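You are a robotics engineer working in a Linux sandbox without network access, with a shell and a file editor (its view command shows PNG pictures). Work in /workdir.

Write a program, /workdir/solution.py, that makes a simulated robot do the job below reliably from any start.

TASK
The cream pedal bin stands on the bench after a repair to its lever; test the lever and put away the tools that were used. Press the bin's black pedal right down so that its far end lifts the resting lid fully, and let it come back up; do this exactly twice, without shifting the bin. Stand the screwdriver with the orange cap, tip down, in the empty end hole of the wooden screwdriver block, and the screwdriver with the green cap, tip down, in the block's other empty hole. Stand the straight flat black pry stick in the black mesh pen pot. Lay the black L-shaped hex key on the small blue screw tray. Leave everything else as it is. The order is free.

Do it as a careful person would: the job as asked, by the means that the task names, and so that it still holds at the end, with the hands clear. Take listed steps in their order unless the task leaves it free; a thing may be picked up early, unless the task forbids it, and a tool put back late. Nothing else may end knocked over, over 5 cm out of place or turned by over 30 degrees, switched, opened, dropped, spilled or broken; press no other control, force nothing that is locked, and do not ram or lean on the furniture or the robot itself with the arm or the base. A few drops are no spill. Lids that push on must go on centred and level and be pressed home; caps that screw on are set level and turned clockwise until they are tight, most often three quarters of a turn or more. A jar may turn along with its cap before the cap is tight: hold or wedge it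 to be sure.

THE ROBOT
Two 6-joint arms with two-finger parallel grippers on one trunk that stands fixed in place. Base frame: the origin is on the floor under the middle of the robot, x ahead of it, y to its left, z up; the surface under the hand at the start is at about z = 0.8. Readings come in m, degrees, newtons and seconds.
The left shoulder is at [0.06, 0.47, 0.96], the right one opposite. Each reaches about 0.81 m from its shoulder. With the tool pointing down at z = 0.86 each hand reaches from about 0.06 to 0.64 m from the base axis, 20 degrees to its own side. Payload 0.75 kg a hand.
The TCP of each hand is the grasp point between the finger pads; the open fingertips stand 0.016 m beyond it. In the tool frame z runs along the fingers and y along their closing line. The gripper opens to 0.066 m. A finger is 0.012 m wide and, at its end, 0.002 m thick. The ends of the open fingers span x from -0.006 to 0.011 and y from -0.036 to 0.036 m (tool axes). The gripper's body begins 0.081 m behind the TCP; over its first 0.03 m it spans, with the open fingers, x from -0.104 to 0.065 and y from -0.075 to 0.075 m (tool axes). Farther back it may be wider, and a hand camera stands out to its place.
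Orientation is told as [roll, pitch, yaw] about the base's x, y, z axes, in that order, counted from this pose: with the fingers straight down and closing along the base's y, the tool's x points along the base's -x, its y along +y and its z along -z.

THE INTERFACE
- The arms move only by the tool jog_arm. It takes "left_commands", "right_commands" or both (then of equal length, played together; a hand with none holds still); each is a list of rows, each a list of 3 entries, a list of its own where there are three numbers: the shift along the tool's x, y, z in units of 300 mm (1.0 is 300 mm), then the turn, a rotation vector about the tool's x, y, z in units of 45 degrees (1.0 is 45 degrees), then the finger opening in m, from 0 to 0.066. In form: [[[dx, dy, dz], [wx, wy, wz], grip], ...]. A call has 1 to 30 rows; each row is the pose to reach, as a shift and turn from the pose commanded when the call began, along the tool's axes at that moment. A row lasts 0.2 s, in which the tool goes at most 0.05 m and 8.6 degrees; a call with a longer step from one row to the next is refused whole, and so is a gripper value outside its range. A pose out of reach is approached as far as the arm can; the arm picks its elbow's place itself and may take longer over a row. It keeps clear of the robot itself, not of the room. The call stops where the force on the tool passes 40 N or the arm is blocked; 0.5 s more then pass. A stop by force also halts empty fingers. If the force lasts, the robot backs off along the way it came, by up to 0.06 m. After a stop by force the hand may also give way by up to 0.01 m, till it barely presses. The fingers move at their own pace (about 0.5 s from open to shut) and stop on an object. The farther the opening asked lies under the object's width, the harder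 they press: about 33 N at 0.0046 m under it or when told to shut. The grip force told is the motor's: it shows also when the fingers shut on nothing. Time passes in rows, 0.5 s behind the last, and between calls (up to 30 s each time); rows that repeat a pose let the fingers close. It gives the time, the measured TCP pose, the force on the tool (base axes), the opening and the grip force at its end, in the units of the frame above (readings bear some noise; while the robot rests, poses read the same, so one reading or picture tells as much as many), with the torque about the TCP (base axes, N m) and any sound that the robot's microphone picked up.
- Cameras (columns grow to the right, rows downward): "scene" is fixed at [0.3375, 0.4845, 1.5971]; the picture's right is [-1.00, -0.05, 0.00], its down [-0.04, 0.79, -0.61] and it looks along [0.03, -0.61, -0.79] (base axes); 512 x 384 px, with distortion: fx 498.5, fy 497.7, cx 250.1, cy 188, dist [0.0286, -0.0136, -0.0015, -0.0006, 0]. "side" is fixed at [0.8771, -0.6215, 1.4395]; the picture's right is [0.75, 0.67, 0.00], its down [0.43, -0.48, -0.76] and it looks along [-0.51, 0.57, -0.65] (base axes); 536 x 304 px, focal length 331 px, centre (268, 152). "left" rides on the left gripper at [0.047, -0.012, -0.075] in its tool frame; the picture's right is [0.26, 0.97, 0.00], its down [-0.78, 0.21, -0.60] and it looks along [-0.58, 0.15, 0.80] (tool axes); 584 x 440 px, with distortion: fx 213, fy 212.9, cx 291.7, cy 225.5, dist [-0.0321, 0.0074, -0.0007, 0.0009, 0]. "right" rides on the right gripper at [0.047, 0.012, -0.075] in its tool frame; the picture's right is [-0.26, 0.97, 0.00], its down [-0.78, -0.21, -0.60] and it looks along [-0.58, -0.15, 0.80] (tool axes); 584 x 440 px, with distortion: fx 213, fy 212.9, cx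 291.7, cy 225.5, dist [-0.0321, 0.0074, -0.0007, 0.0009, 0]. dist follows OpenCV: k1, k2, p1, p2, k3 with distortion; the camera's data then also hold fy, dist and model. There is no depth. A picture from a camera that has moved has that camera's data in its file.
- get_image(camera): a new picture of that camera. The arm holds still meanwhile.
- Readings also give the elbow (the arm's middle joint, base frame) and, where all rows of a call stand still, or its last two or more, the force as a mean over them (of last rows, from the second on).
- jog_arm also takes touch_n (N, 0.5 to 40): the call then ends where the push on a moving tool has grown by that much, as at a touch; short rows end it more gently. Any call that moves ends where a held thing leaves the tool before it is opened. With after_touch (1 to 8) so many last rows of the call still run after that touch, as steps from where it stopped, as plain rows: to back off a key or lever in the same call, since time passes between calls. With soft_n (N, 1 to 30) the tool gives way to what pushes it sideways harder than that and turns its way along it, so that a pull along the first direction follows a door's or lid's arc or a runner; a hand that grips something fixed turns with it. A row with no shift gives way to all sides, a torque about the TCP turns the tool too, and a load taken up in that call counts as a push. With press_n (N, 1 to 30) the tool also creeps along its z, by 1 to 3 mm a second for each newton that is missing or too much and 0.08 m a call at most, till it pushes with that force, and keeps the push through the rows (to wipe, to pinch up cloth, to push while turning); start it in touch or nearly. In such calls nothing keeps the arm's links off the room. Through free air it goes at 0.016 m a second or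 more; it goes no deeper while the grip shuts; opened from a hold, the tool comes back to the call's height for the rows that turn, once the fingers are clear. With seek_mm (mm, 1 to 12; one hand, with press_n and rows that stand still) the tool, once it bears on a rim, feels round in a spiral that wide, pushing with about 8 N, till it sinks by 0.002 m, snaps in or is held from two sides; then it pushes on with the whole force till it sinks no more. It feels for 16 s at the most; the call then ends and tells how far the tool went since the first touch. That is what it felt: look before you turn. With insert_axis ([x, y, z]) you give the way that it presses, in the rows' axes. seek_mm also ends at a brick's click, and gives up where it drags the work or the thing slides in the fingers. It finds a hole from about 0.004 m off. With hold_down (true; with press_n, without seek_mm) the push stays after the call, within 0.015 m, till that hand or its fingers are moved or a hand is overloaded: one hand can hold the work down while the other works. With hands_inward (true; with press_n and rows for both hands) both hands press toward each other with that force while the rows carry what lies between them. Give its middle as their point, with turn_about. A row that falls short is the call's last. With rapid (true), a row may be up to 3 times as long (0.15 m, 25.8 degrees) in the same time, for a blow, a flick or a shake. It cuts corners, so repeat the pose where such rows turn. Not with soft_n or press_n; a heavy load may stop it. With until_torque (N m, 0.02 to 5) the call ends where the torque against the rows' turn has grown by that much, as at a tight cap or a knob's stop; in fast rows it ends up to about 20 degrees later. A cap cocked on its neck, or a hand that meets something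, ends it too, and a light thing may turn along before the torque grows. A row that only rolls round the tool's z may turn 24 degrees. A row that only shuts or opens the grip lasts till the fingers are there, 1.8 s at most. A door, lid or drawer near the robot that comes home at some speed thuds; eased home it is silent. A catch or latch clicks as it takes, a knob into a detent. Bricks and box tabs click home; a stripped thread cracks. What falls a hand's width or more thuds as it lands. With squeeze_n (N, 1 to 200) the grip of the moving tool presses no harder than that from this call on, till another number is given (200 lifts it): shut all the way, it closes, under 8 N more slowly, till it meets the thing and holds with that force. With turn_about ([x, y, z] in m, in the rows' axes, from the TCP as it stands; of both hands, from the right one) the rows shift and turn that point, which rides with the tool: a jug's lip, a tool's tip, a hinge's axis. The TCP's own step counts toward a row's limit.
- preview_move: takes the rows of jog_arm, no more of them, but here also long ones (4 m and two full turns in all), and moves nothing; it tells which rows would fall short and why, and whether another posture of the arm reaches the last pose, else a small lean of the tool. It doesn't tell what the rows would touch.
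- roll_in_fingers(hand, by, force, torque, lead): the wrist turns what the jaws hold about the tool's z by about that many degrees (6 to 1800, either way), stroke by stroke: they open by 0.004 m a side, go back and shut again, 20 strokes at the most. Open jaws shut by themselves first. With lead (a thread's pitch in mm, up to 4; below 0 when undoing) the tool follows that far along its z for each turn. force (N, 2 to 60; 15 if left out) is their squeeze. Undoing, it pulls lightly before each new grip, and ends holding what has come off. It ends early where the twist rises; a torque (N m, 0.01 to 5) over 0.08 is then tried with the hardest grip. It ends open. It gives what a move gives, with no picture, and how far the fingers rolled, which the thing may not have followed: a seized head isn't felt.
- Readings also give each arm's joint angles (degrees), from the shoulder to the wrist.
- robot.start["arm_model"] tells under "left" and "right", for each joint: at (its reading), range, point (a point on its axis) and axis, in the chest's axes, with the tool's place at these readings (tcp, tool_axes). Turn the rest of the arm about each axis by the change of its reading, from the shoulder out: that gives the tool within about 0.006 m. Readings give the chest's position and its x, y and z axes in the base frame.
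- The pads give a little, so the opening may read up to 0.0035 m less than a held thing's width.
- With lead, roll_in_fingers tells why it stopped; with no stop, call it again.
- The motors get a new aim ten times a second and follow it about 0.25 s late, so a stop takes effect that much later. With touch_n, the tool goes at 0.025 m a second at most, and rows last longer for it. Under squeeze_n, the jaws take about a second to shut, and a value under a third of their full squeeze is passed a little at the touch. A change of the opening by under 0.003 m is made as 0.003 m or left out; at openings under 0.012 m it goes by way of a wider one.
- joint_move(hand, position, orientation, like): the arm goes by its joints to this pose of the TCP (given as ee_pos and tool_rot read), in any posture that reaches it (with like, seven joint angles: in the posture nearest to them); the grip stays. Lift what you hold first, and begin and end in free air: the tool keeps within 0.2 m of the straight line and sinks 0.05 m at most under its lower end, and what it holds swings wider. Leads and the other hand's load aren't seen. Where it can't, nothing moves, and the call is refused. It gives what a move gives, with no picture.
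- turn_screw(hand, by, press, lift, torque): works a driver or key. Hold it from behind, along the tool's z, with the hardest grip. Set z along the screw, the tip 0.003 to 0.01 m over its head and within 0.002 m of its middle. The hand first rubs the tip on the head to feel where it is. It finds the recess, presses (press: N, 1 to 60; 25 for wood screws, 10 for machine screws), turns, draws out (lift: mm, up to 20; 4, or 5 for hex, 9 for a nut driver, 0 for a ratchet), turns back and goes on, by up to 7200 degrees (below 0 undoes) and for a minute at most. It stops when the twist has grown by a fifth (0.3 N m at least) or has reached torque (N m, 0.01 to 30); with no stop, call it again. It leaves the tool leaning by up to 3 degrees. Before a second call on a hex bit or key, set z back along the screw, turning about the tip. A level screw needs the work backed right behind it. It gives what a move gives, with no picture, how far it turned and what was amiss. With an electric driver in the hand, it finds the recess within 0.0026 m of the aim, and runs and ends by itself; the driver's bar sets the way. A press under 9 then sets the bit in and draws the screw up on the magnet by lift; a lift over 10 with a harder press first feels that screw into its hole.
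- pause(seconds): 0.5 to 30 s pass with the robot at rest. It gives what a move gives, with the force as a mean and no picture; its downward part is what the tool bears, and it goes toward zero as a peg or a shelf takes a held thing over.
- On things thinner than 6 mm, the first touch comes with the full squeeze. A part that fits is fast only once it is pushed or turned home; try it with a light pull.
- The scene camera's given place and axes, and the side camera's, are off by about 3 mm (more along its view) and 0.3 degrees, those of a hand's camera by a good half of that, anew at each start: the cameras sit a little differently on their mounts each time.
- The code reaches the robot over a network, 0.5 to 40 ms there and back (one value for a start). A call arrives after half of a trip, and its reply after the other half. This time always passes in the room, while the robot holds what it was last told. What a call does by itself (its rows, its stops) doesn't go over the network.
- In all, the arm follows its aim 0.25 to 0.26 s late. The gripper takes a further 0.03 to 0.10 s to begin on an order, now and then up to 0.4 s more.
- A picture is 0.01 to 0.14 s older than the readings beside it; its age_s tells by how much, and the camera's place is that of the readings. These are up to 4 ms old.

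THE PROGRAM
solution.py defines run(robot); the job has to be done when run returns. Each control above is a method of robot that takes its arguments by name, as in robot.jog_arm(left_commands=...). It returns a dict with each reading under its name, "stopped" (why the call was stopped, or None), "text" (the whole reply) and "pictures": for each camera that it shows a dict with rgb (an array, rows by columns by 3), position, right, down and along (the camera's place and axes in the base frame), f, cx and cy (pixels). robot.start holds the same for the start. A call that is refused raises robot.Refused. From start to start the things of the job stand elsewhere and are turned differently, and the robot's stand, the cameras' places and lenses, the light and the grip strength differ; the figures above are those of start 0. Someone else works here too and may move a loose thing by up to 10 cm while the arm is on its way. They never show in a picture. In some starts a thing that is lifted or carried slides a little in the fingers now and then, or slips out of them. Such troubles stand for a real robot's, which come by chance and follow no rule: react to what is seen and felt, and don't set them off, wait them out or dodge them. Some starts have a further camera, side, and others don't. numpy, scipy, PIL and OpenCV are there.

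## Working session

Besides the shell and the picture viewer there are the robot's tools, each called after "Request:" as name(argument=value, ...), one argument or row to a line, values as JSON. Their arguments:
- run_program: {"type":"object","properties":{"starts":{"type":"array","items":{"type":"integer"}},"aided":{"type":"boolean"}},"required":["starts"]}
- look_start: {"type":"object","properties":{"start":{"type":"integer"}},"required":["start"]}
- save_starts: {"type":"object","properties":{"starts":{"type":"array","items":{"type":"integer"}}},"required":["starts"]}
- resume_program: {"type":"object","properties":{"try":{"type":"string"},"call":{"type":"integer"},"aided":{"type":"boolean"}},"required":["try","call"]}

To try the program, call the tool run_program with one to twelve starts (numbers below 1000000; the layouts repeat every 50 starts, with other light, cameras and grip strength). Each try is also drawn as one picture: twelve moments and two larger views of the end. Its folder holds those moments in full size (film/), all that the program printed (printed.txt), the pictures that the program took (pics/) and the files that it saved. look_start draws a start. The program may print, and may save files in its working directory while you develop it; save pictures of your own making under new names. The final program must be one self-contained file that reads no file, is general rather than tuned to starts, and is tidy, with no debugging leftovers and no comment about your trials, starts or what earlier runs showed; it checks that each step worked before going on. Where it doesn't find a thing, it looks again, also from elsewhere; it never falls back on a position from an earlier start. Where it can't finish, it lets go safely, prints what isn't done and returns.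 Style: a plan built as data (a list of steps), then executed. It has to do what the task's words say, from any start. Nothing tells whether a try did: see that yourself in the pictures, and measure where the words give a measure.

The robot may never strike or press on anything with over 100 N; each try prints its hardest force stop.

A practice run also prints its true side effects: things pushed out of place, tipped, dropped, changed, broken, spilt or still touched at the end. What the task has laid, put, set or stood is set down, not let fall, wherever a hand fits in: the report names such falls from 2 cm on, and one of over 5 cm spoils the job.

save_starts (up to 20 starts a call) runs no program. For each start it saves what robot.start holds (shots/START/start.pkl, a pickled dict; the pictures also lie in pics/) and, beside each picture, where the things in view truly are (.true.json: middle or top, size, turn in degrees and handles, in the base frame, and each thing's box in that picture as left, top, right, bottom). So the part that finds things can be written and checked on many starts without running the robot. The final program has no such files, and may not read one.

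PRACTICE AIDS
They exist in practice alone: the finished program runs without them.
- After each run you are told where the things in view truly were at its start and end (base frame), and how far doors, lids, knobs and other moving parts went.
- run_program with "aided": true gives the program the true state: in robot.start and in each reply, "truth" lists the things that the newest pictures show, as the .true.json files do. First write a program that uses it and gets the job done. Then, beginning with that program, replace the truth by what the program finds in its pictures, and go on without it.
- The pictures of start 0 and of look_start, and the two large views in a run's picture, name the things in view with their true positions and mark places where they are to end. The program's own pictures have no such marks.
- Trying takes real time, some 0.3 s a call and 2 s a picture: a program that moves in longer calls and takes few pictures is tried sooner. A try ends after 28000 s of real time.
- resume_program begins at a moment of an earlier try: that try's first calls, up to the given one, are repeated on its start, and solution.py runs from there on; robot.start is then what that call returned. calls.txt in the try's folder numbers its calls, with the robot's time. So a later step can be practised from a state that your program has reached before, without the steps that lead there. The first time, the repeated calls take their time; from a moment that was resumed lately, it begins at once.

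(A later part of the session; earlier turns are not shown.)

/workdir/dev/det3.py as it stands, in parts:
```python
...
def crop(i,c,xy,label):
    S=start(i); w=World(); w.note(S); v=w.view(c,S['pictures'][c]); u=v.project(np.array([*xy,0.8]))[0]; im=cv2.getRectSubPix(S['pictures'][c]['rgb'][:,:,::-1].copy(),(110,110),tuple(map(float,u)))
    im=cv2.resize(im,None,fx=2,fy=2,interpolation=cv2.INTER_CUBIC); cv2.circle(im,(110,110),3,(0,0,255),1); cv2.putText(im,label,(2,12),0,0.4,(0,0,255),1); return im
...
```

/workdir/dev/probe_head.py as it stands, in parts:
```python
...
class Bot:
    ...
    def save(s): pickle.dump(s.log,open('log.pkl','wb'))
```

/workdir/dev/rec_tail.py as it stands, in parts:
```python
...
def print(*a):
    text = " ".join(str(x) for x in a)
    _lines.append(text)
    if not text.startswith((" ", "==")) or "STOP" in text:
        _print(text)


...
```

```bash
cd /workdir; ls runs/022_start178 runs/022_start178/film; cat runs/022_start178/printed.txt; grep -v -E "      (low|settle)" runs/022_start178/debug.txt | head -120
```

```text
runs/022_start178:
calls.txt
debug.txt
film
film.png
log.pkl
pics
printed.txt
solution.py

runs/022_start178/film:
00_0s.png
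01_26s.png
02_43s.png
03_70s.png
04_91s.png
05_112s.png
06_144s.png
07_180s.png
08_230s.png
09_309s.png
10_385s.png
11_456s.png
   [0] left ?scre-0.00 ?bloc-0.00 ?oran-0.00 ?gree-0.00 ?pen -0.00 ?bin+1.00 ?pry +1.00 ?hex +0.91
   [0] right bin 0.1/0.9/0 pry  0.4/1.0/1 hex  1.0/0.9/1 ?scre-0.00 ?bloc+1.00 ?oran-0.00 ?gree+1.00 ?pen -0.00
== look over the bench
   [3] right bloc 0.9/1.0/1 blue 0.9/1.0/4 yell 0.9/1.0/3 gree 0.9/1.0/0 pry  0.8/1.0/0 hex  1.0/1.0/0 ?scre-0.00 ?oran+0.77 ?pen -0.00
   [5] right bloc 1.0/1.0/0 blue 0.9/1.0/0 yell 0.9/1.0/1 oran 0.2/1.0/0 gree 0.8/1.0/1 bin 0.4/1.0/1 pry  0.3/0.9/0 hex  0.5/1.0/0 ?scre+1.00 ?oran+0.77 ?pen -0.00
   [7] right scre 0.9/1.0/2 gree 0.9/1.0/6 hex  0.5/1.0/1 ?oran-0.77 ?pen -0.00
   [10] left scre 0.2/1.0/0 bloc 0.1/1.0/0 oran 0.7/1.0/2 gree 0.7/1.0/0 bin 0.5/0.9/1 pry  1.0/1.0/0 hex  1.0/1.0/0 ?oran+0.88 ?pen +0.79
   [12] left bloc 0.6/1.0/1 blue 0.1/1.0/1 yell 0.2/1.0/0 oran 0.3/1.0/0 gree 0.2/1.0/0 pen  0.7/1.0/0 bin 0.7/0.9/1 pry  0.5/1.0/0 ?pen +0.82
   [14] left oran 0.9/1.0/3 gree 0.2/0.9/0 pen  0.6/1.0/0 bin 0.2/0.8/0 pry  0.9/1.0/0 ?pen +0.93
== press the pedal the first time
   press cost 1.14 left [ 0.6  -0.22 -0.77] [-0.72  0.26 -0.64] [-0.006  0.     0.044]
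   [16] left bloc 0.3/0.9/2 bin 0.5/0.9/0
   [22] left bloc 0.2/0.9/0 bin 0.3/0.8/0
   [54] left bloc 0.3/0.9/1 bin 0.4/0.9/0
== press the pedal the second time
   press cost 1.14 left [ 0.6  -0.22 -0.77] [-0.72  0.26 -0.64] [-0.006  0.     0.044]
   [57] left bloc 0.3/0.9/0 bin 0.5/0.9/0
   [61] left bloc 0.2/1.0/0 bin 0.4/0.9/0
   [94] left bloc 0.3/0.9/1 bin 0.4/0.9/0
== lay the hex key on the screw tray
   grasp cost 0.00 right [ 0.  0. -1.] [-1.  0. -0.] [ 0.016 -0.     0.014]
   [98] right scre 0.9/1.0/1 bloc 0.5/0.9/0 oran 0.8/0.8/3!! oran 0.8/0.8/3 gree 0.9/1.0/1 pen  0.3/1.0/1 bin 0.2/0.9/0 pry  0.8/1.0/0 hex  0.2/1.0/0
   clutter {1: np.int64(70), -1: np.int64(0)}
   [100] right scre 0.1/0.9/1 oran 0.3/1.0/2 gree 0.5/1.0/11 pry  0.2/0.8/0 hex  1.0/0.9/0
   [102] right gree 0.5/1.0/1 hex  0.9/0.9/0
   grip 0.0047 height 0.3
   [119] right gree 0.5/0.9/1 hex  0.3/1.0/0
   spot cost 0.00
   [122] right scre 0.5/1.0/0 hex  0.3/1.0/0
   doubt 0.9 True True
   [127] right scre 0.4/1.0/0 hex  0.4/1.0/0
   miss [ -0.1   0.4 -30.9]
   [141] right scre 0.4/0.8/0 hex  0.3/1.0/0
   rest [-1.1 -1.6 -1.2] first 0.1
   [145] right scre 0.6/1.0/5 hex  0.9/1.0/0
   after True [-0.0011 -0.0236  0.006 ] [ 0.94 -0.34 -0.01]
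== stand the green screwdriver in the inner hole
   grasp cost 0.40 right [ 0.5  -0.   -0.87] [-0.87 -0.   -0.5 ] [0.028 0.    0.012]
   [148] right scre 0.5/1.0/1 bloc 0.9/1.0/0 blue 1.0/0.9/1 yell 1.0/1.0/1 oran 0.1/0.9/4 gree 0.9/1.0/0 pry  0.3/1.0/0 hex  0.9/0.9/2
   [150] right scre 0.2/1.0/0 bloc 1.0/0.8/1 blue 1.0/1.0/0 yell 1.0/1.0/0 oran 0.1/1.0/0 gree 0.8/1.0/0 pry  0.2/1.0/0 hex  0.5/1.0/1
   grip 0.0125 height 0.5
   [165] right scre 0.3/0.9/1 blue 0.5/1.0/0 yell 0.9/1.0/1 gree 0.6/0.9/0 pry  0.2/0.9/0 hex  0.6/0.9/0
   spot cost 0.39
   [168] right scre 0.6/0.8/0 bloc 0.4/1.0/0 blue 0.9/1.0/1 yell 0.8/1.0/0 gree 0.6/1.0/0 pen  0.1/1.0/0 bin 0.4/0.9/0 hex  0.9/0.9/1
   [170] right blue 0.2/1.0/1 yell 0.3/1.0/0 gree 0.6/1.0/0
   doubt 1.6 True True
   [173] left scre 0.8/0.8/4 bloc 0.9/1.0/7 blue 0.1/1.0/1 oran 0.8/1.0/4 gree 0.4/1.0/1 pry  1.0/1.0/0 hex  0.9/0.7/8!! hex  0.9/0.7/8
   doubt 1.4 True True
   [175] left scre 0.2/1.0/0 bloc 0.9/1.0/0 blue 0.6/1.0/0 yell 0.4/1.0/0 oran 0.2/0.9/0 gree 0.5/1.0/1 bin 0.3/1.0/0 pry  0.3/0.9/0
   doubt 0.9 True True
   [183] right blue 0.2/1.0/0 yell 0.5/1.0/0 gree 0.6/1.0/0
   miss [  1.    0.7 -48.7]
   [190] right blue 0.2/0.9/0 yell 0.4/1.0/0 gree 0.6/1.0/0
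   miss [ -0.5  -0.1 -47.6]
   [210] right blue 0.6/1.0/3 yell 0.7/1.0/1 gree 0.6/1.0/0 bin 0.2/0.9/1
   rest [-0.5 -0.5 -1. ] first 1.9
   [214] right bloc 0.6/1.0/0 blue 0.8/1.0/0 yell 0.7/1.0/0 gree 0.8/1.0/5 bin 0.1/0.8/0
   after True [-0.0138 -0.0035  0.1329] [-0.04  0.03 -1.  ]
== stand the orange screwdriver in the end hole
   grasp cost 1.00 right [ 0.5  -0.   -0.86] [-0.86 -0.   -0.5 ] [0.028 0.    0.012]
   [218] right scre 0.3/0.9/0 bloc 0.7/0.8/1 blue 1.0/1.0/0 yell 0.6/1.0/0 oran 0.9/1.0/0 gree 1.0/1.0/1 bin 0.2/0.8/0 pry  0.7/1.0/0 hex  0.5/0.7/2!! hex  0.5/0.7/2
   [220] right bloc 0.6/0.7/1 blue 0.9/0.9/1 yell 0.7/1.0/0 oran 0.8/1.0/1 gree 0.9/1.0/0 bin 0.2/0.8/0 pry  0.7/0.9/0
   grip 0.0125 height 1.3
   [235] right scre 0.2/1.0/1 bloc 0.3/0.8/2 oran 0.5/0.9/0 pry  0.5/1.0/0 hex  0.5/0.4/1!! hex  0.5/0.4/1!!
   spot cost 0.64
   [238] right scre 0.6/1.0/2 bloc 0.5/0.9/0 blue 0.6/1.0/0 yell 0.9/1.0/0 oran 0.5/0.9/1 gree 0.6/1.0/0 bin 0.4/0.9/0 hex  0.6/0.9/12
   [240] right bloc 0.1/0.9/12!! blue 0.3/1.0/1 yell 0.6/1.0/0 oran 0.5/1.0/0 gree 0.1/1.0/1
   doubt 1.6 True True
   [243] left scre 0.7/0.8/2 bloc 0.8/1.0/3 oran 0.5/1.0/2 gree 0.2/0.9/0 pry  1.0/1.0/0 hex  0.8/0.3/2!! hex  0.8/0.3/2!!
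   doubt 1.0 True True
   [250] right bloc 0.1/1.0/0 blue 0.3/1.0/0 yell 0.6/1.0/1 oran 0.6/1.0/0 gree 0.1/1.0/0!!
   miss [  0.2   0.3 -50. ]
   [271] right bloc 0.3/0.9/0 blue 0.7/1.0/1 yell 0.2/1.0/0 oran 0.6/1.0/0 gree 0.6/1.0/0 bin 0.1/0.8/0
   rest [-1.  -0.1 -1.5] first 1.9
   [275] right bloc 0.5/0.9/0 blue 0.7/1.0/1 yell 0.5/1.0/0 oran 0.9/1.0/2 gree 0.8/1.0/0
   after True [-0.0585 -0.0012  0.1345] [ 0.04  0.01 -1.  ]
== stand the pry stick in the pen pot
   grasp cost 0.46 left [ 0.21  0.   -0.98] [-0.98  0.   -0.21] [-0.046 -0.     0.016]
   [280] left bloc 0.2/1.0/1 oran 0.9/1.0/2 pen  0.1/0.9/0 bin 0.4/0.9/0 pry  1.0/1.0/0
   [282] left bloc 0.2/0.9/0 oran 0.5/1.0/1 bin 0.4/1.0/0 pry  0.9/1.0/0
   grip 0.0049 height 0.1
   [299] left bloc 0.1/0.9/1 pry  0.2/0.9/0
   spot cost 0.38
   [302] left scre 0.3/1.0/1 bloc 0.7/1.0/0 blue 0.8/1.0/0 yell 0.6/1.0/0 oran 0.9/1.0/1 gree 0.9/1.0/0 pen  0.4/1.0/0 bin 0.4/0.9/0 pry  0.2/1.0/0 hex  0.5/1.0/1!! hex  0.5/1.0/1
   [304] left bloc 0.3/0.9/0 oran 0.4/1.0/0 gree 0.2/1.0/0 bin 0.1/0.9/0 pry  0.2/1.0/0
   doubt 9.9 True True
   [307] right pen  0.6/1.0/0 pry  0.8/1.0/0
   doubt 1.8 True True
   [314] left bloc 0.4/0.9/0 oran 0.4/1.0/0 gree 0.2/1.0/0 bin 0.1/0.9/0 pry  0.2/1.0/0
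   miss [   0.     0.7 -123.5]
   [359] left bin 0.4/0.9/2 pry  0.2/1.0/0
   rest [-3.4  0.2 -1.3] first 1.6
   [363] left pen  0.5/1.0/1 bin 0.4/1.0/0 pry  0.6/0.8/2!! pry  0.6/0.8/2
   after True [0.0117 0.0121 0.0727] [-0.14 -0.19 -0.97]
== take the hands clear
```

```bash
cd /workdir; cat dev/src/e_job.py dev/src/d_motion.py
```

```text
# ---------------------------------------------------------------- looking and handling

# For a look over the bench: the hand, the y of its camera, and the x and y that it aims at.
OUTLOOKS = [("right", -0.13, 0.33, -0.13), ("right", -0.16, 0.53, -0.08),
            ("right", -0.36, 0.40, -0.36), ("left", 0.10, 0.33, 0.08),
            ("left", 0.14, 0.50, 0.14), ("left", 0.28, 0.38, 0.28),
            ("left", 0.42, 0.42, 0.44), ("left", -0.02, 0.42, -0.02),
            ("right", -0.02, 0.27, 0.0), ("right", -0.26, 0.30, -0.26),
            ("right", -0.30, 0.56, -0.28), ("right", -0.50, 0.42, -0.52)]
FIRST_OUTLOOKS = 6
TALL = ("bin", "block", "pen pot")
PICK_RISE = 0.07         # how far over a thing the hand stops for a look
PICK_PLAY = 0.012        # how much wider than the thing the fingers come down
RELEASE_PLAY = 0.008
EMPTY = 0.0015           # the opening under which the fingers hold nothing
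GRIPPED = np.array([2 * DEG, 4 * DEG, 1.5 * DEG, 0.003, 0.0006, 0.002])      # in the tool frame
RELEASED = spread(3, 3, 0.003, 0.002)
SLID = np.array([0.3 * DEG, 4 * DEG, 0.3 * DEG, 0.003, 0.0001, 0.002])


def has_moved(thing, expected):
    """Whether a thing has been lost from sight or is well off the pose that was planned with."""
    pose = thing.pose()
    return (not thing.likeness or np.linalg.norm((pose - expected)[:3, 3]) > 0.015
            or np.linalg.norm(rotation_vector(pose @ inverse(expected))) > 12 * DEG)


class Job:
    """Both arms and the cameras, and what the steps of the plan have in common."""

    def __init__(self, robot):
        self.robot, self.world = robot, World()
        self.world.note(robot.start)
        self.things = self.world.things
        self.arms = {side: Arm(robot, self.world, side) for side in SIDES}
        self.latest = None                   # the newest view of a hand's camera
        self.lay = self.taken_at = None      # the poses of thing and tool at the last pick
        robot.attach(self)  # DEBUG
        for side in SIDES:
            self.world.see(self.world.view(side, robot.start["pictures"][side]))

    def view(self, camera):
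        return self.world.view(camera, self.robot.get_image(camera=camera)["pictures"][camera])

    def look(self, arm):
        """Take a picture with a hand's camera; gives the things that it shows."""
        self.latest = self.view(arm.side)
        return self.world.see(self.latest)

    def other(self, arm):
        return self.arms[other_side(arm.side)]

    def look_out(self, side, eye_y, *target):
        """Look over a part of the bench, if that hand is free and can get there."""
        arm = self.arms[side]
        tool = arm.planner.aiming(np.array([0.25, eye_y, 1.13]), np.array([*target, BENCH]))
        posture = arm.hand.posture(tool)
        if not arm.load() and joint_room(posture) > 0:
            self.other(arm).park()
            if arm.planner.room([posture], OPEN)[0] > 0:
                arm.travel(posture)
                self.look(arm)

    def find(self, *needed):
        """Look round for the things that are needed or tall, where their place isn't known."""
        for thing in [*needed, *map(self.things.get, TALL)]:
            outlooks = OUTLOOKS[::-1] if thing.base is None else sorted(
                OUTLOOKS, key=lambda outlook: np.linalg.norm(outlook[2:] - thing.pose()[:2, 3]))
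            for outlook in outlooks:
                if not thing.likeness:
                    self.look_out(*outlook)
            if not thing.likeness and thing in needed:
                raise Trouble(f"the {thing.name} was not found")

    def inspect(self, arm, thing, points, options=None):
        """Look at points by a thing from one viewpoint after another; yields what is seen."""
        options = options or arm.planner.facing(points.mean(0))
        for posture in arm.planner.viewpoints(options, thing, points, arm.load())[:3]:
            arm.travel(posture)
            yield self.look(arm)

    def is_at_hand(self, arm, thing, expected):
        """Whether a close look shows a thing about where it was expected."""
        if thing not in self.look(arm):
            thing.disbelieve()
        return not has_moved(thing, expected)

    def take(self, arm, thing, grasp, widths):
        """Pick a thing up with the tool at a pose in its frame; gives whether it was there."""
        expected, opening = thing.pose(), widths[1] + PICK_PLAY
        arm.travel(arm.hand.posture(shift(PICK_RISE * Z) @ expected @ grasp))
        thing.loosen(NUDGED)
        if not self.is_at_hand(arm, thing, expected):
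            return False
        arm.glide(shift(0.03 * Z) @ thing.pose() @ grasp)
        if not self.is_at_hand(arm, thing, expected):
            return False
        tool = thing.pose() @ grasp
        if arm.planner.room([arm.hand.posture(tool)], opening, touched=thing)[0] < -0.003:
            return False
        arm.set_grip(opening)
        arm.settle(shift(0.018 * Z) @ tool, FINGERTIP, 0.0012)
        height = arm.lower(tool, FINGERTIP, 0.005)
        if height > 0.007:
            raise Trouble(f"the fingers did not get down beside the {thing.name}")
        self.lay, self.taken_at = thing.pose(), arm.hand.pose()
        thing.put(inverse(grasp), GRIPPED, arm.hand)
        arm.set_grip(0.0)
        print("   grip", arm.hand.opening, "height %.1f" % (1000 * height))  # DEBUG
        if not widths[0] < arm.hand.opening < widths[1]:
            self.let_go(arm, thing)
            raise Trouble(f"the fingers did not close on the {thing.name}")
        arm.glide(shift(0.03 * Z) @ arm.hand.pose())
        self.check_hold(arm, thing)
        return True

    def check_hold(self, arm, thing):
        """See how a thing lies in the fingers by now; gives all the things that are seen."""
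        if arm.hand.opening < EMPTY:
            raise Trouble(f"the {thing.name} has left the fingers")
        thing.loosen(SLID)
        return self.look(arm)

    def let_go(self, arm, thing, home=None):
        """Open the fingers a little and draw them away; but for a home, the thing is lost."""
        pose = thing.pose()
        if home:
            thing.put(inverse(home.pose()) @ pose, RELEASED, home)
            home.loosen(NUDGED / 4)
        else:
            thing.put(shift((pose - self.lay)[:2, 3], 0) @ self.lay, NUDGED)
            thing.likeness, thing.fallen = 0.0, True
        arm.set_grip(min(arm.hand.opening + RELEASE_PLAY, OPEN))
        arm.glide(arm.hand.pose() @ shift(-0.035 * Z))

    def free_hands(self):
        """Lay back what a hand still holds, and lift the hands clear."""
        for arm in self.arms.values():
            if arm.load():
                arm.set_grip(0.0)
                if arm.hand.opening > EMPTY:
                    arm.rise()
                    self.other(arm).park()
                    arm.travel(arm.hand.posture(shift(PICK_RISE * Z) @ self.taken_at))
                    arm.settle(shift(0.04 * Z) @ self.taken_at, FINGERTIP, 0.004)
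                    arm.lower(self.taken_at, FINGERTIP, 0.005)
                self.let_go(arm, arm.load()[0])
            arm.rise()

# ---------------------------------------------------------------- planning and moving

PLATFORM = Part(None, 0.42, 1.22, [0.5, 0.85], 0.01, shift(-0.035, 0, 0))
TURRETS = np.array([[*SHOULDER[side] - down * Z, 0.08] for side in SIDES for down in (0, 0.07)])
FINGERS = slice(0, 2 * len(FINGER_BALLS))
PALM = slice(FINGERS.stop, FINGERS.stop + len(HAND_BALLS))
LINKS = slice(PALM.stop, None)
STIFFNESS = np.array([6, 6, 9, 3, 3, 3])                      # of the joints, in N m a degree
STEP_FORCE = 6                                                # most that a step adds to a push, N
SLACK = np.array([0.3, 2.2, 0.8, 0.6, 0.9, 0.4]) * DEG        # what friction takes of a turn back
LEAST_LAG = np.array([-0.3, -0.5, -0.6, -0.9, -0.7, -0.8]) * DEG     # reading less command
MOST_LAG = np.array([0.3, 2.2, 0.9, 0.9, 0.7, 0.8]) * DEG


def other_side(side):
    return SIDES[1 - SIDES.index(side)]


def between(start, end, share):
    """The pose a share of the way along the straight line between two poses."""
    pose = turn(share * rotation_vector(end @ inverse(start))) @ start
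    pose[:3, 3] = start[:3, 3] + share * (end - start)[:3, 3]
    return pose


class Planner:
    """Finds postures and ways for one arm that keep it clear of everything else."""

    def __init__(self, world, side):
        self.world, self.hand = world, world.hands[side]

    def gaps(self, postures, opening, load, touched=None):
        """For several postures, the middles of the balls that cover the arm and its load, and the
        distance that each ball has to spare toward the bench and toward each other obstacle.

        A load is a thing and its pose in the tool frame.  Fingers and load stay well above the
        bench unless a thing is named that they work on there, with the other arm parked.
        """
        balls = np.array([self.hand.balls(q, opening) for q in postures])
        margins = np.zeros(balls.shape[1])
        margins[FINGERS], margins[PALM], margins[LINKS] = 0.001, 0.008, 0.015
        selves = [ball_distance(palm[:, :3], np.vstack([links - [0, 0, 0, 0.022], TURRETS]))
                  - palm[:, 3]
                  for palm, links in zip(balls[:, :PALM.stop - 3], balls[:, LINKS.start + 1:])]
        free = np.zeros(balls.shape[:2], bool)
        free[:, FINGERS] = balls[:, FINGERS, 2] < BENCH + 0.06
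        if load:
            held = np.vstack([part.balls() for part in load[0].shape.parts])
            carried = np.tile(held, (len(postures), 1, 1))
            carried[..., :3] = [carry(self.hand.pose(q) @ load[1], held[:, :3]) for q in postures]
            balls, margins = np.concatenate([balls, carried], 1), np.pad(margins, (0, len(held)))
            free = np.pad(free, ((0, 0), (0, len(held))), constant_values=True)
        points = balls[..., :3]
        gaps = [points[..., 2] - BENCH + (free if touched else -0.035),
                PLATFORM.distance(carry(inverse(PLATFORM.at), points)) - 0.01]
        if not touched:
            other = self.world.hands[other_side(self.hand.side)]
            gaps.append(ball_distance(points, other.balls()) - 0.02)
        for thing in self.world.known():
            if not (load and thing is load[0]):
                gaps.append(thing.distance(points) + (free if thing is touched else 0))
        own = np.ones(points.shape[:2])
        own[:, :PALM.stop - 3] = selves
        return points, np.dstack([*(gaps - balls[..., 3] - margins), 3 * own])

    def room(self, postures, opening, load=None, touched=None):
        """The least distance to spare in each of several postures."""
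        return self.gaps(postures, opening, load, touched)[1].min((1, 2))

    def costs(self, tools, rise, opening, touched, load=None):
        """How awkward it is to come straight down to each pose; infinite where it can't be."""
        costs = np.full(len(tools), np.inf)
        for k, tool in enumerate(tools):
            if joint_room(self.hand.posture(tool)) > 0:
                postures = [self.hand.posture(shift(up * Z) @ tool) for up in (0, rise / 3, rise)]
                if min(map(joint_room, postures)) > 0:
                    room = self.room(postures, opening, load, touched).min()
                    if room > 0:
                        costs[k] = max(map(self.strain, postures)) + 2 * np.exp(-room / 0.006)
        return costs

    def strain(self, posture):
        """A cost for postures near the joints' limits or near full stretch."""
        return (np.square(np.maximum(0, 1 - joint_room(posture) / (20 * DEG)))
                + np.square(np.maximum(0, 1 - (posture[2] - JOINT_LOW[2]) / (35 * DEG))))

    def route(self, goal, opening, load):
        """Postures that lead from the present one to a goal through free air."""
        def tightness(a, b):
            """A cost for passing near anything but the bench; it may be narrow near its ends."""
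            postures = line(a, b, int(np.abs(a - b).max() / (2 * DEG)) + 2)
            points, gaps = self.gaps(postures, opening, load)
            moved = np.linalg.norm(points[:, None] - end_points, axis=-1, keepdims=True)
            needed, wanted = (np.minimum(enough, (end_gaps + growth * moved).min(1) - 0.002)
                              for growth, enough in ((0.05, 0.02), (0.2, 0.035)))
            return np.inf if (gaps < needed).any() else 60 * (wanted - gaps)[..., 1:].max(initial=0)

        ends, random = [self.hand.read, goal], self.world.random
        end_points, end_gaps = self.gaps(ends, opening, load)
        nodes = [self.hand.posture(shift(up * Z - back * heading(q[0])) @ self.hand.pose(q))
                 for q in ends for back in (0, 0.08) for up in (0.05, 0.14)]
        for share in random.uniform(0, 1, 60):
            nodes.append(ends[0] + share * (goal - ends[0])
                         + random.normal([0, -15, 0, 0, 0, 0], [20, 15, 15, 15, 15, 15]) * DEG)
        roomy = self.room(nodes, opening, load) > min(0.03, end_gaps.min() + 0.005)
        nodes = np.array(ends + [q for q in np.array(nodes)[roomy] if joint_room(q) > 0])
        costs = np.linalg.norm((nodes[:, None] - nodes) * [3, 3, 2, 1, 1, 0.5], axis=2) + 0.2
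        checked = np.zeros(costs.shape, bool)
        while True:
            previous = dijkstra(costs, indices=1, return_predecessors=True)[1]
            if previous[0] < 0:
                raise Trouble("there is no free way for the arm")
            way = [0]
            while way[-1] != 1:
                way.append(previous[way[-1]])
            unchecked = [(a, b) for a, b in zip(way, way[1:]) if not checked[a, b]]
            if not unchecked:
                return nodes[way[1:]]
            for a, b in unchecked:
                costs[a, b] = costs[b, a] = costs[a, b] + tightness(nodes[a], nodes[b])
                checked[a, b] = checked[b, a] = True

    def aiming(self, eye, target, roll=0.0):
        """The tool's pose at which its camera, at eye, has a target beside the fingers."""
        mount = self.world.cameras[self.hand.side].local_pose()[:3, 3]
        return aimed(eye, target - eye, -X) @ turn(Z * roll) @ turn(Y * 9 * DEG) @ shift(-mount)

    def facing(self, target, across=None):
        """Poses of the tool at which its camera faces a target, each with a cost.

        With across, the line of sight should be level and square to that direction.
        """
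        for distance, elevation, azimuth, roll in itertools.product(
                (0.2, 0.28, 0.36), (80, 60, 42, 25), range(5, 360, 20), range(0, 360, 45)):
            sight = -heading(azimuth * DEG, elevation * DEG)
            slant = 0 if across is None else 1.5 * (sight @ across) ** 2 + 0.7 * sight[2] ** 2
            yield self.aiming(target - distance * sight, target, roll * DEG), 2 * distance + slant

    def viewpoints(self, options, thing, points, load):
        """Among poses with costs, the postures that best show points on or near a thing."""
        view, rated = self.world.first_views[self.hand.side], []
        mount, opening = view.camera.local_pose(), self.hand.opening if load else OPEN
        view.mask_fingers(opening)
        for tool, cost in options:
            posture = self.hand.posture(tool)
            if joint_room(posture) > 0:
                framed = view.shows(view.project(points, tool @ mount)[0])
                cost += 0.3 * self.strain(posture) + 0.05 * np.abs(posture - self.hand.read).sum()
                eye = carry(tool, mount[:3, 3])
                rated.append((cost - 3 * framed.mean(), cost, posture, framed, eye))
        good = []
        for _, cost, posture, framed, eye in sorted(rated, key=lambda entry: entry[0])[:400]:
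            if len(good) < 30 and self.room([posture], opening, load)[0] > 0.02:
                seen = framed & ~self.world.hidden(points, eye, thing, None, self.hand)
                good.append((cost - 3 * seen.mean(), posture, eye))
        chosen = []
        for _, posture, eye in sorted(good, key=lambda entry: entry[0]):
            if all(np.linalg.norm(eye - other) > 0.09 for _, other in chosen):
                chosen.append((posture, eye))
        return [posture for posture, _ in chosen]


class Arm:
    """Moves one arm.  Its joints are soft and trail their command by their friction."""

    def __init__(self, robot, world, side):
        self.robot, self.world, self.side = robot, world, side
        self.hand, self.planner = world.hands[side], Planner(world, side)
        self.sent, self.grip = self.hand.read - MOST_LAG * [0, 0.25, 0, 0, 0, 0], OPEN

    def load(self):
        for thing in self.world.known():
            if thing.parent is self.hand:
                return thing, thing.local_pose()
        return None

    def jog(self, steps, **options):
        """Send poses in the frame of the last command; gives why the arm stopped, if it did."""
        rows = [[(step[:3, 3] / 0.3).tolist(), (rotation_vector(step) / (45 * DEG)).tolist(),
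                 float(self.grip)] for step in steps]
        reply = self.robot.jog_arm(**{self.side + "_commands": rows}, **options)
        self.world.note(reply)
        self.force = np.array(reply[self.side + "_ft_force"])  # DEBUG
        if reply["stopped"]:
            self.sent = self.hand.read
        return reply["stopped"]

    def play(self, postures, speed=1.0, rest=0):
        """Command a run of postures; speed 1 is about 0.2 m a second."""
        poses = []
        for a, b in zip([self.sent, *postures], postures):
            fine = [chain(self.side, q)[0] for q in line(a, b, 9)]
            rate = max(max(np.linalg.norm((q - p)[:3, 3]) / 0.04,
                           np.linalg.norm(rotation_vector(inverse(p) @ q)) / (7.5 * DEG))
                       for p, q in zip(fine, fine[1:]))
            count = int(max(8 * rate, np.abs(a - b).max() / (9 * DEG)) / speed) + 1
            poses += list(line(a, b, count + 1)[1:])
        poses += [poses[-1]] * rest
        for first in range(0, len(poses), 20):
            origin, batch = inverse(chain(self.side, self.sent)[0]), poses[first:first + 20]
            stopped = self.jog([origin @ chain(self.side, q)[0] for q in batch])
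            if stopped:
                raise Trouble(f"the {self.side} arm {stopped}")
            self.sent = batch[-1]

    def set_grip(self, opening):
        self.grip = opening
        self.play([self.sent], rest=4)

    def lag_toward(self, posture):
        """How far the joints will trail their command on the way to a posture."""
        reach = np.linalg.norm((carry(self.hand.pose(), -0.1 * Z) - SHOULDER[self.side])[:2])
        onward = np.array([-0.13, -0.3, -0.2, -0.08, -0.1, -0.15]) * DEG
        back = np.array([0.13, max(0.5, 3.6 * reach - 0.35), 0.15, 0.08, 0.15, 0.15]) * DEG
        lag, change = self.hand.read - self.sent, posture - self.hand.read
        return np.select([change > 0.04 * DEG, change < -0.04 * DEG],
                         [np.minimum(lag, onward), np.maximum(lag, back)], lag)

    def travel(self, posture, opening=OPEN):
        """Go to a posture by a planned way; empty fingers open toward the end of it."""
        grip = self.grip if self.load() else opening
        if np.abs(posture - self.hand.read).max() < 0.03 and grip == self.grip:
            return
        way = list(self.planner.route(posture, max(grip, self.hand.opening), self.load()))
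        self.grip = grip
        last = ([self.hand.read] + way)[-2]
        rising = posture[1] < last[1]
        way[-1] = posture - np.array([0, 1.0 if rising else -0.4, 0, 0, 0, 0]) * DEG
        brake = way[-1] + (last - way[-1]) * min(0.5, 3 * DEG / np.abs(last - way[-1]).max())
        self.play(way[:-1] + [brake, (brake + 2 * way[-1]) / 3, way[-1]], rest=2)
        self.sent = self.hand.read - np.clip(self.hand.read - self.sent, LEAST_LAG, MOST_LAG)
        if np.abs(posture - self.hand.read).max() > 5 * DEG:
            raise Trouble(f"the {self.side} arm fell short")

    def glide(self, tool, speed=0.3):
        """Go straight to a true pose of the tool."""
        start = self.hand.pose()
        count = int(np.linalg.norm((tool - start)[:3, 3]) / 0.02) + 1
        postures = [self.hand.posture(between(start, tool, (k + 1) / count)) for k in range(count)]
        if min(joint_room(q) for q in postures) < -6 * DEG:
            raise Trouble(f"the {self.side} arm can't reach there")
        lag = self.lag_toward(postures[-1])
        if np.linalg.norm((tool - start)[:3, 3]) > 0.005:
            postures.insert(0, self.hand.read)
        self.play([q - lag for q in postures], speed)

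    def settle(self, tool, point, within):
        """Bring a point that rides with the tool to its place in a pose, from above.

        Each joint arrives turning the way it will turn on when the tool sinks farther, so that
        its friction doesn't swerve the tool then.
        """
        up = self.hand.posture(shift(0.01 * Z) @ tool) - self.hand.posture(tool)
        back = np.where(up > 0.02 * DEG, 1, -1) * (np.maximum(np.abs(up), 0.3 * DEG) + SLACK)
        back[1] = -abs(back[1])
        for _ in range(6):
            lead = carry(self.hand.pose(self.sent), point) - carry(self.hand.pose(), point)
            goal = self.hand.posture(shift(lead) @ tool)
            self.play([goal + back], 0.3)
            self.play([goal], 0.15)
            miss = carry(tool, point) - carry(self.hand.pose(), point)
            print("      settle", np.round(miss * 1000, 1), np.round((self.hand.read - self.sent) / DEG, 2))  # DEBUG
            if np.linalg.norm(miss[:2]) < within and abs(miss[2]) < 0.004:
                return

    def give(self, point):
        """How far a point that rides with the tool yields to one newton from below."""
        _, pivots, axes = chain(self.side, self.hand.read)
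        levers = np.cross(axes, carry(self.hand.pose(), point) - pivots)
        return levers.T @ (levers[:, 2] / STIFFNESS) * DEG

    def descent(self, point, step):
        """From a settled pose, sink step by step, and straight although a push bends the arm.

        Yields how far a point of the tool has sunk, and how far it trails its command.
        """
        start, sent = carry(self.hand.pose(), point), self.hand.pose(self.sent)
        give, trail = self.give(point), 0.0
        sideways = give / give[2] - Z
        for depth in itertools.count(step, step):
            self.play([self.hand.posture(shift(-depth * Z - max(trail, 0) * sideways) @ sent)])
            sunk = (start - carry(self.hand.pose(), point))[2]
            trail = depth - sunk
            print("      low", np.round((carry(self.hand.pose(), point) - start) * 1000, 1), "trail %.1f" % (1000 * trail), self.force)  # DEBUG
            yield sunk, trail

    def lower(self, tool, point, beyond, stride=0.003):
        """Sink until something bears the hand, or to a little beyond a pose; then stop pushing.

        Gives the height of a point of the tool over its place in that pose.
        """
        height, depths = (carry(self.hand.pose(), point) - carry(tool, point))[2], []
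        step = min(stride, STEP_FORCE * self.give(point)[2])
        for sunk, trail in self.descent(point, step):
            depths.append(sunk)
            if len(depths) > 2 and sunk - depths[-3] < 2 * step / 3 or trail > 5 * step:
                eased = shift((trail - step / 3) * Z) @ self.hand.pose(self.sent)
                self.play([self.hand.posture(eased)])
                return height - sunk
            if sunk > height + beyond:
                return height - sunk

    def seek(self):
        """Push down and feel round, until a held thing that bears on a rim sinks in."""
        down = -chain(self.side, self.sent)[0][2, :3]
        self.jog([np.eye(4)] * 3, press_n=4, seek_mm=5, insert_axis=down.tolist())
        self.sent = self.hand.read

    def rise(self):
        """Lift the hand straight out of wherever it is."""
        height = min(BENCH + 0.2 - self.hand.pose()[2, 3], 0.06)
        tool = shift(height * Z) @ self.hand.pose()
        if height > 0.005 and joint_room(self.hand.posture(tool)) > -5 * DEG:
            self.glide(tool)

    def park(self):
        """Get out of the other arm's way, unless the hand holds something."""
        place = SHOULDER[self.side] + [0.2, 0, 0.14]
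        if not self.load():
            self.travel(self.hand.posture(aimed(place, -Z, -X)))
```

View /workdir/runs/022_start178/film.png

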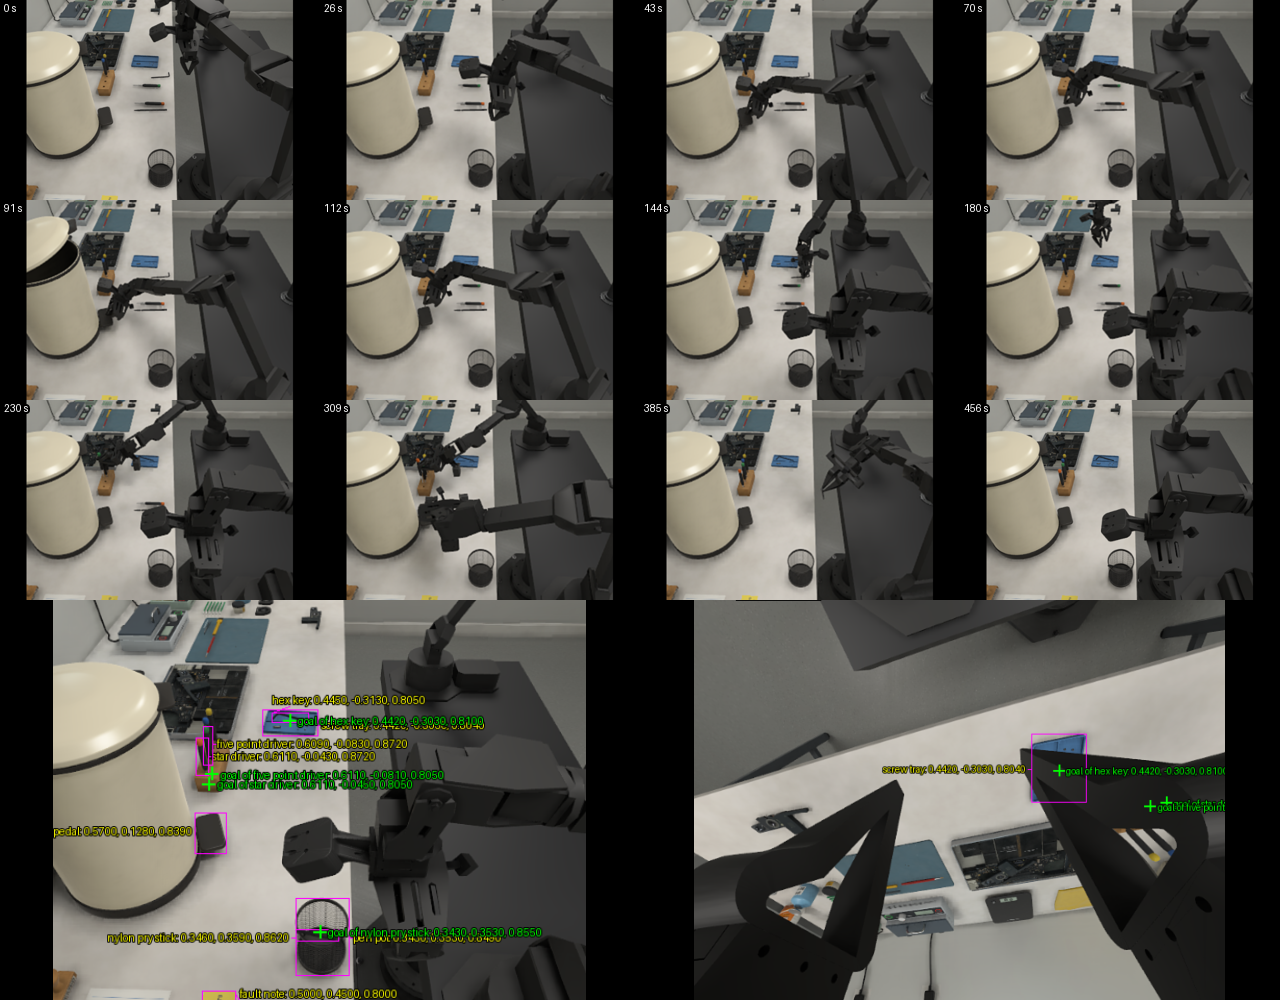

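```bash
cd /workdir; python -c "
from PIL import Image
import numpy as np
a=Image.open('runs/022_start178/film/00_0s.png').convert('RGB'); b=Image.open('runs/022_start178/film/11_456s.png').convert('RGB')
print(a.size)
A=np.array(a).astype(int);B=np.array(b).astype(int)
d=np.clip(np.abs(A-B)*4,0,255).astype('uint8')
box=(0,30,200,250)
ims=[x.crop(box).resize((400,440),Image.LANCZOS) for x in (a,b,Image.fromarray(d))]
o=Image.new('RGB',(1200,440));[o.paste(i,(400*k,0)) for k,i in enumerate(ims)];o.save('dev/s0.png')
"
```

```text
(640, 400)
```

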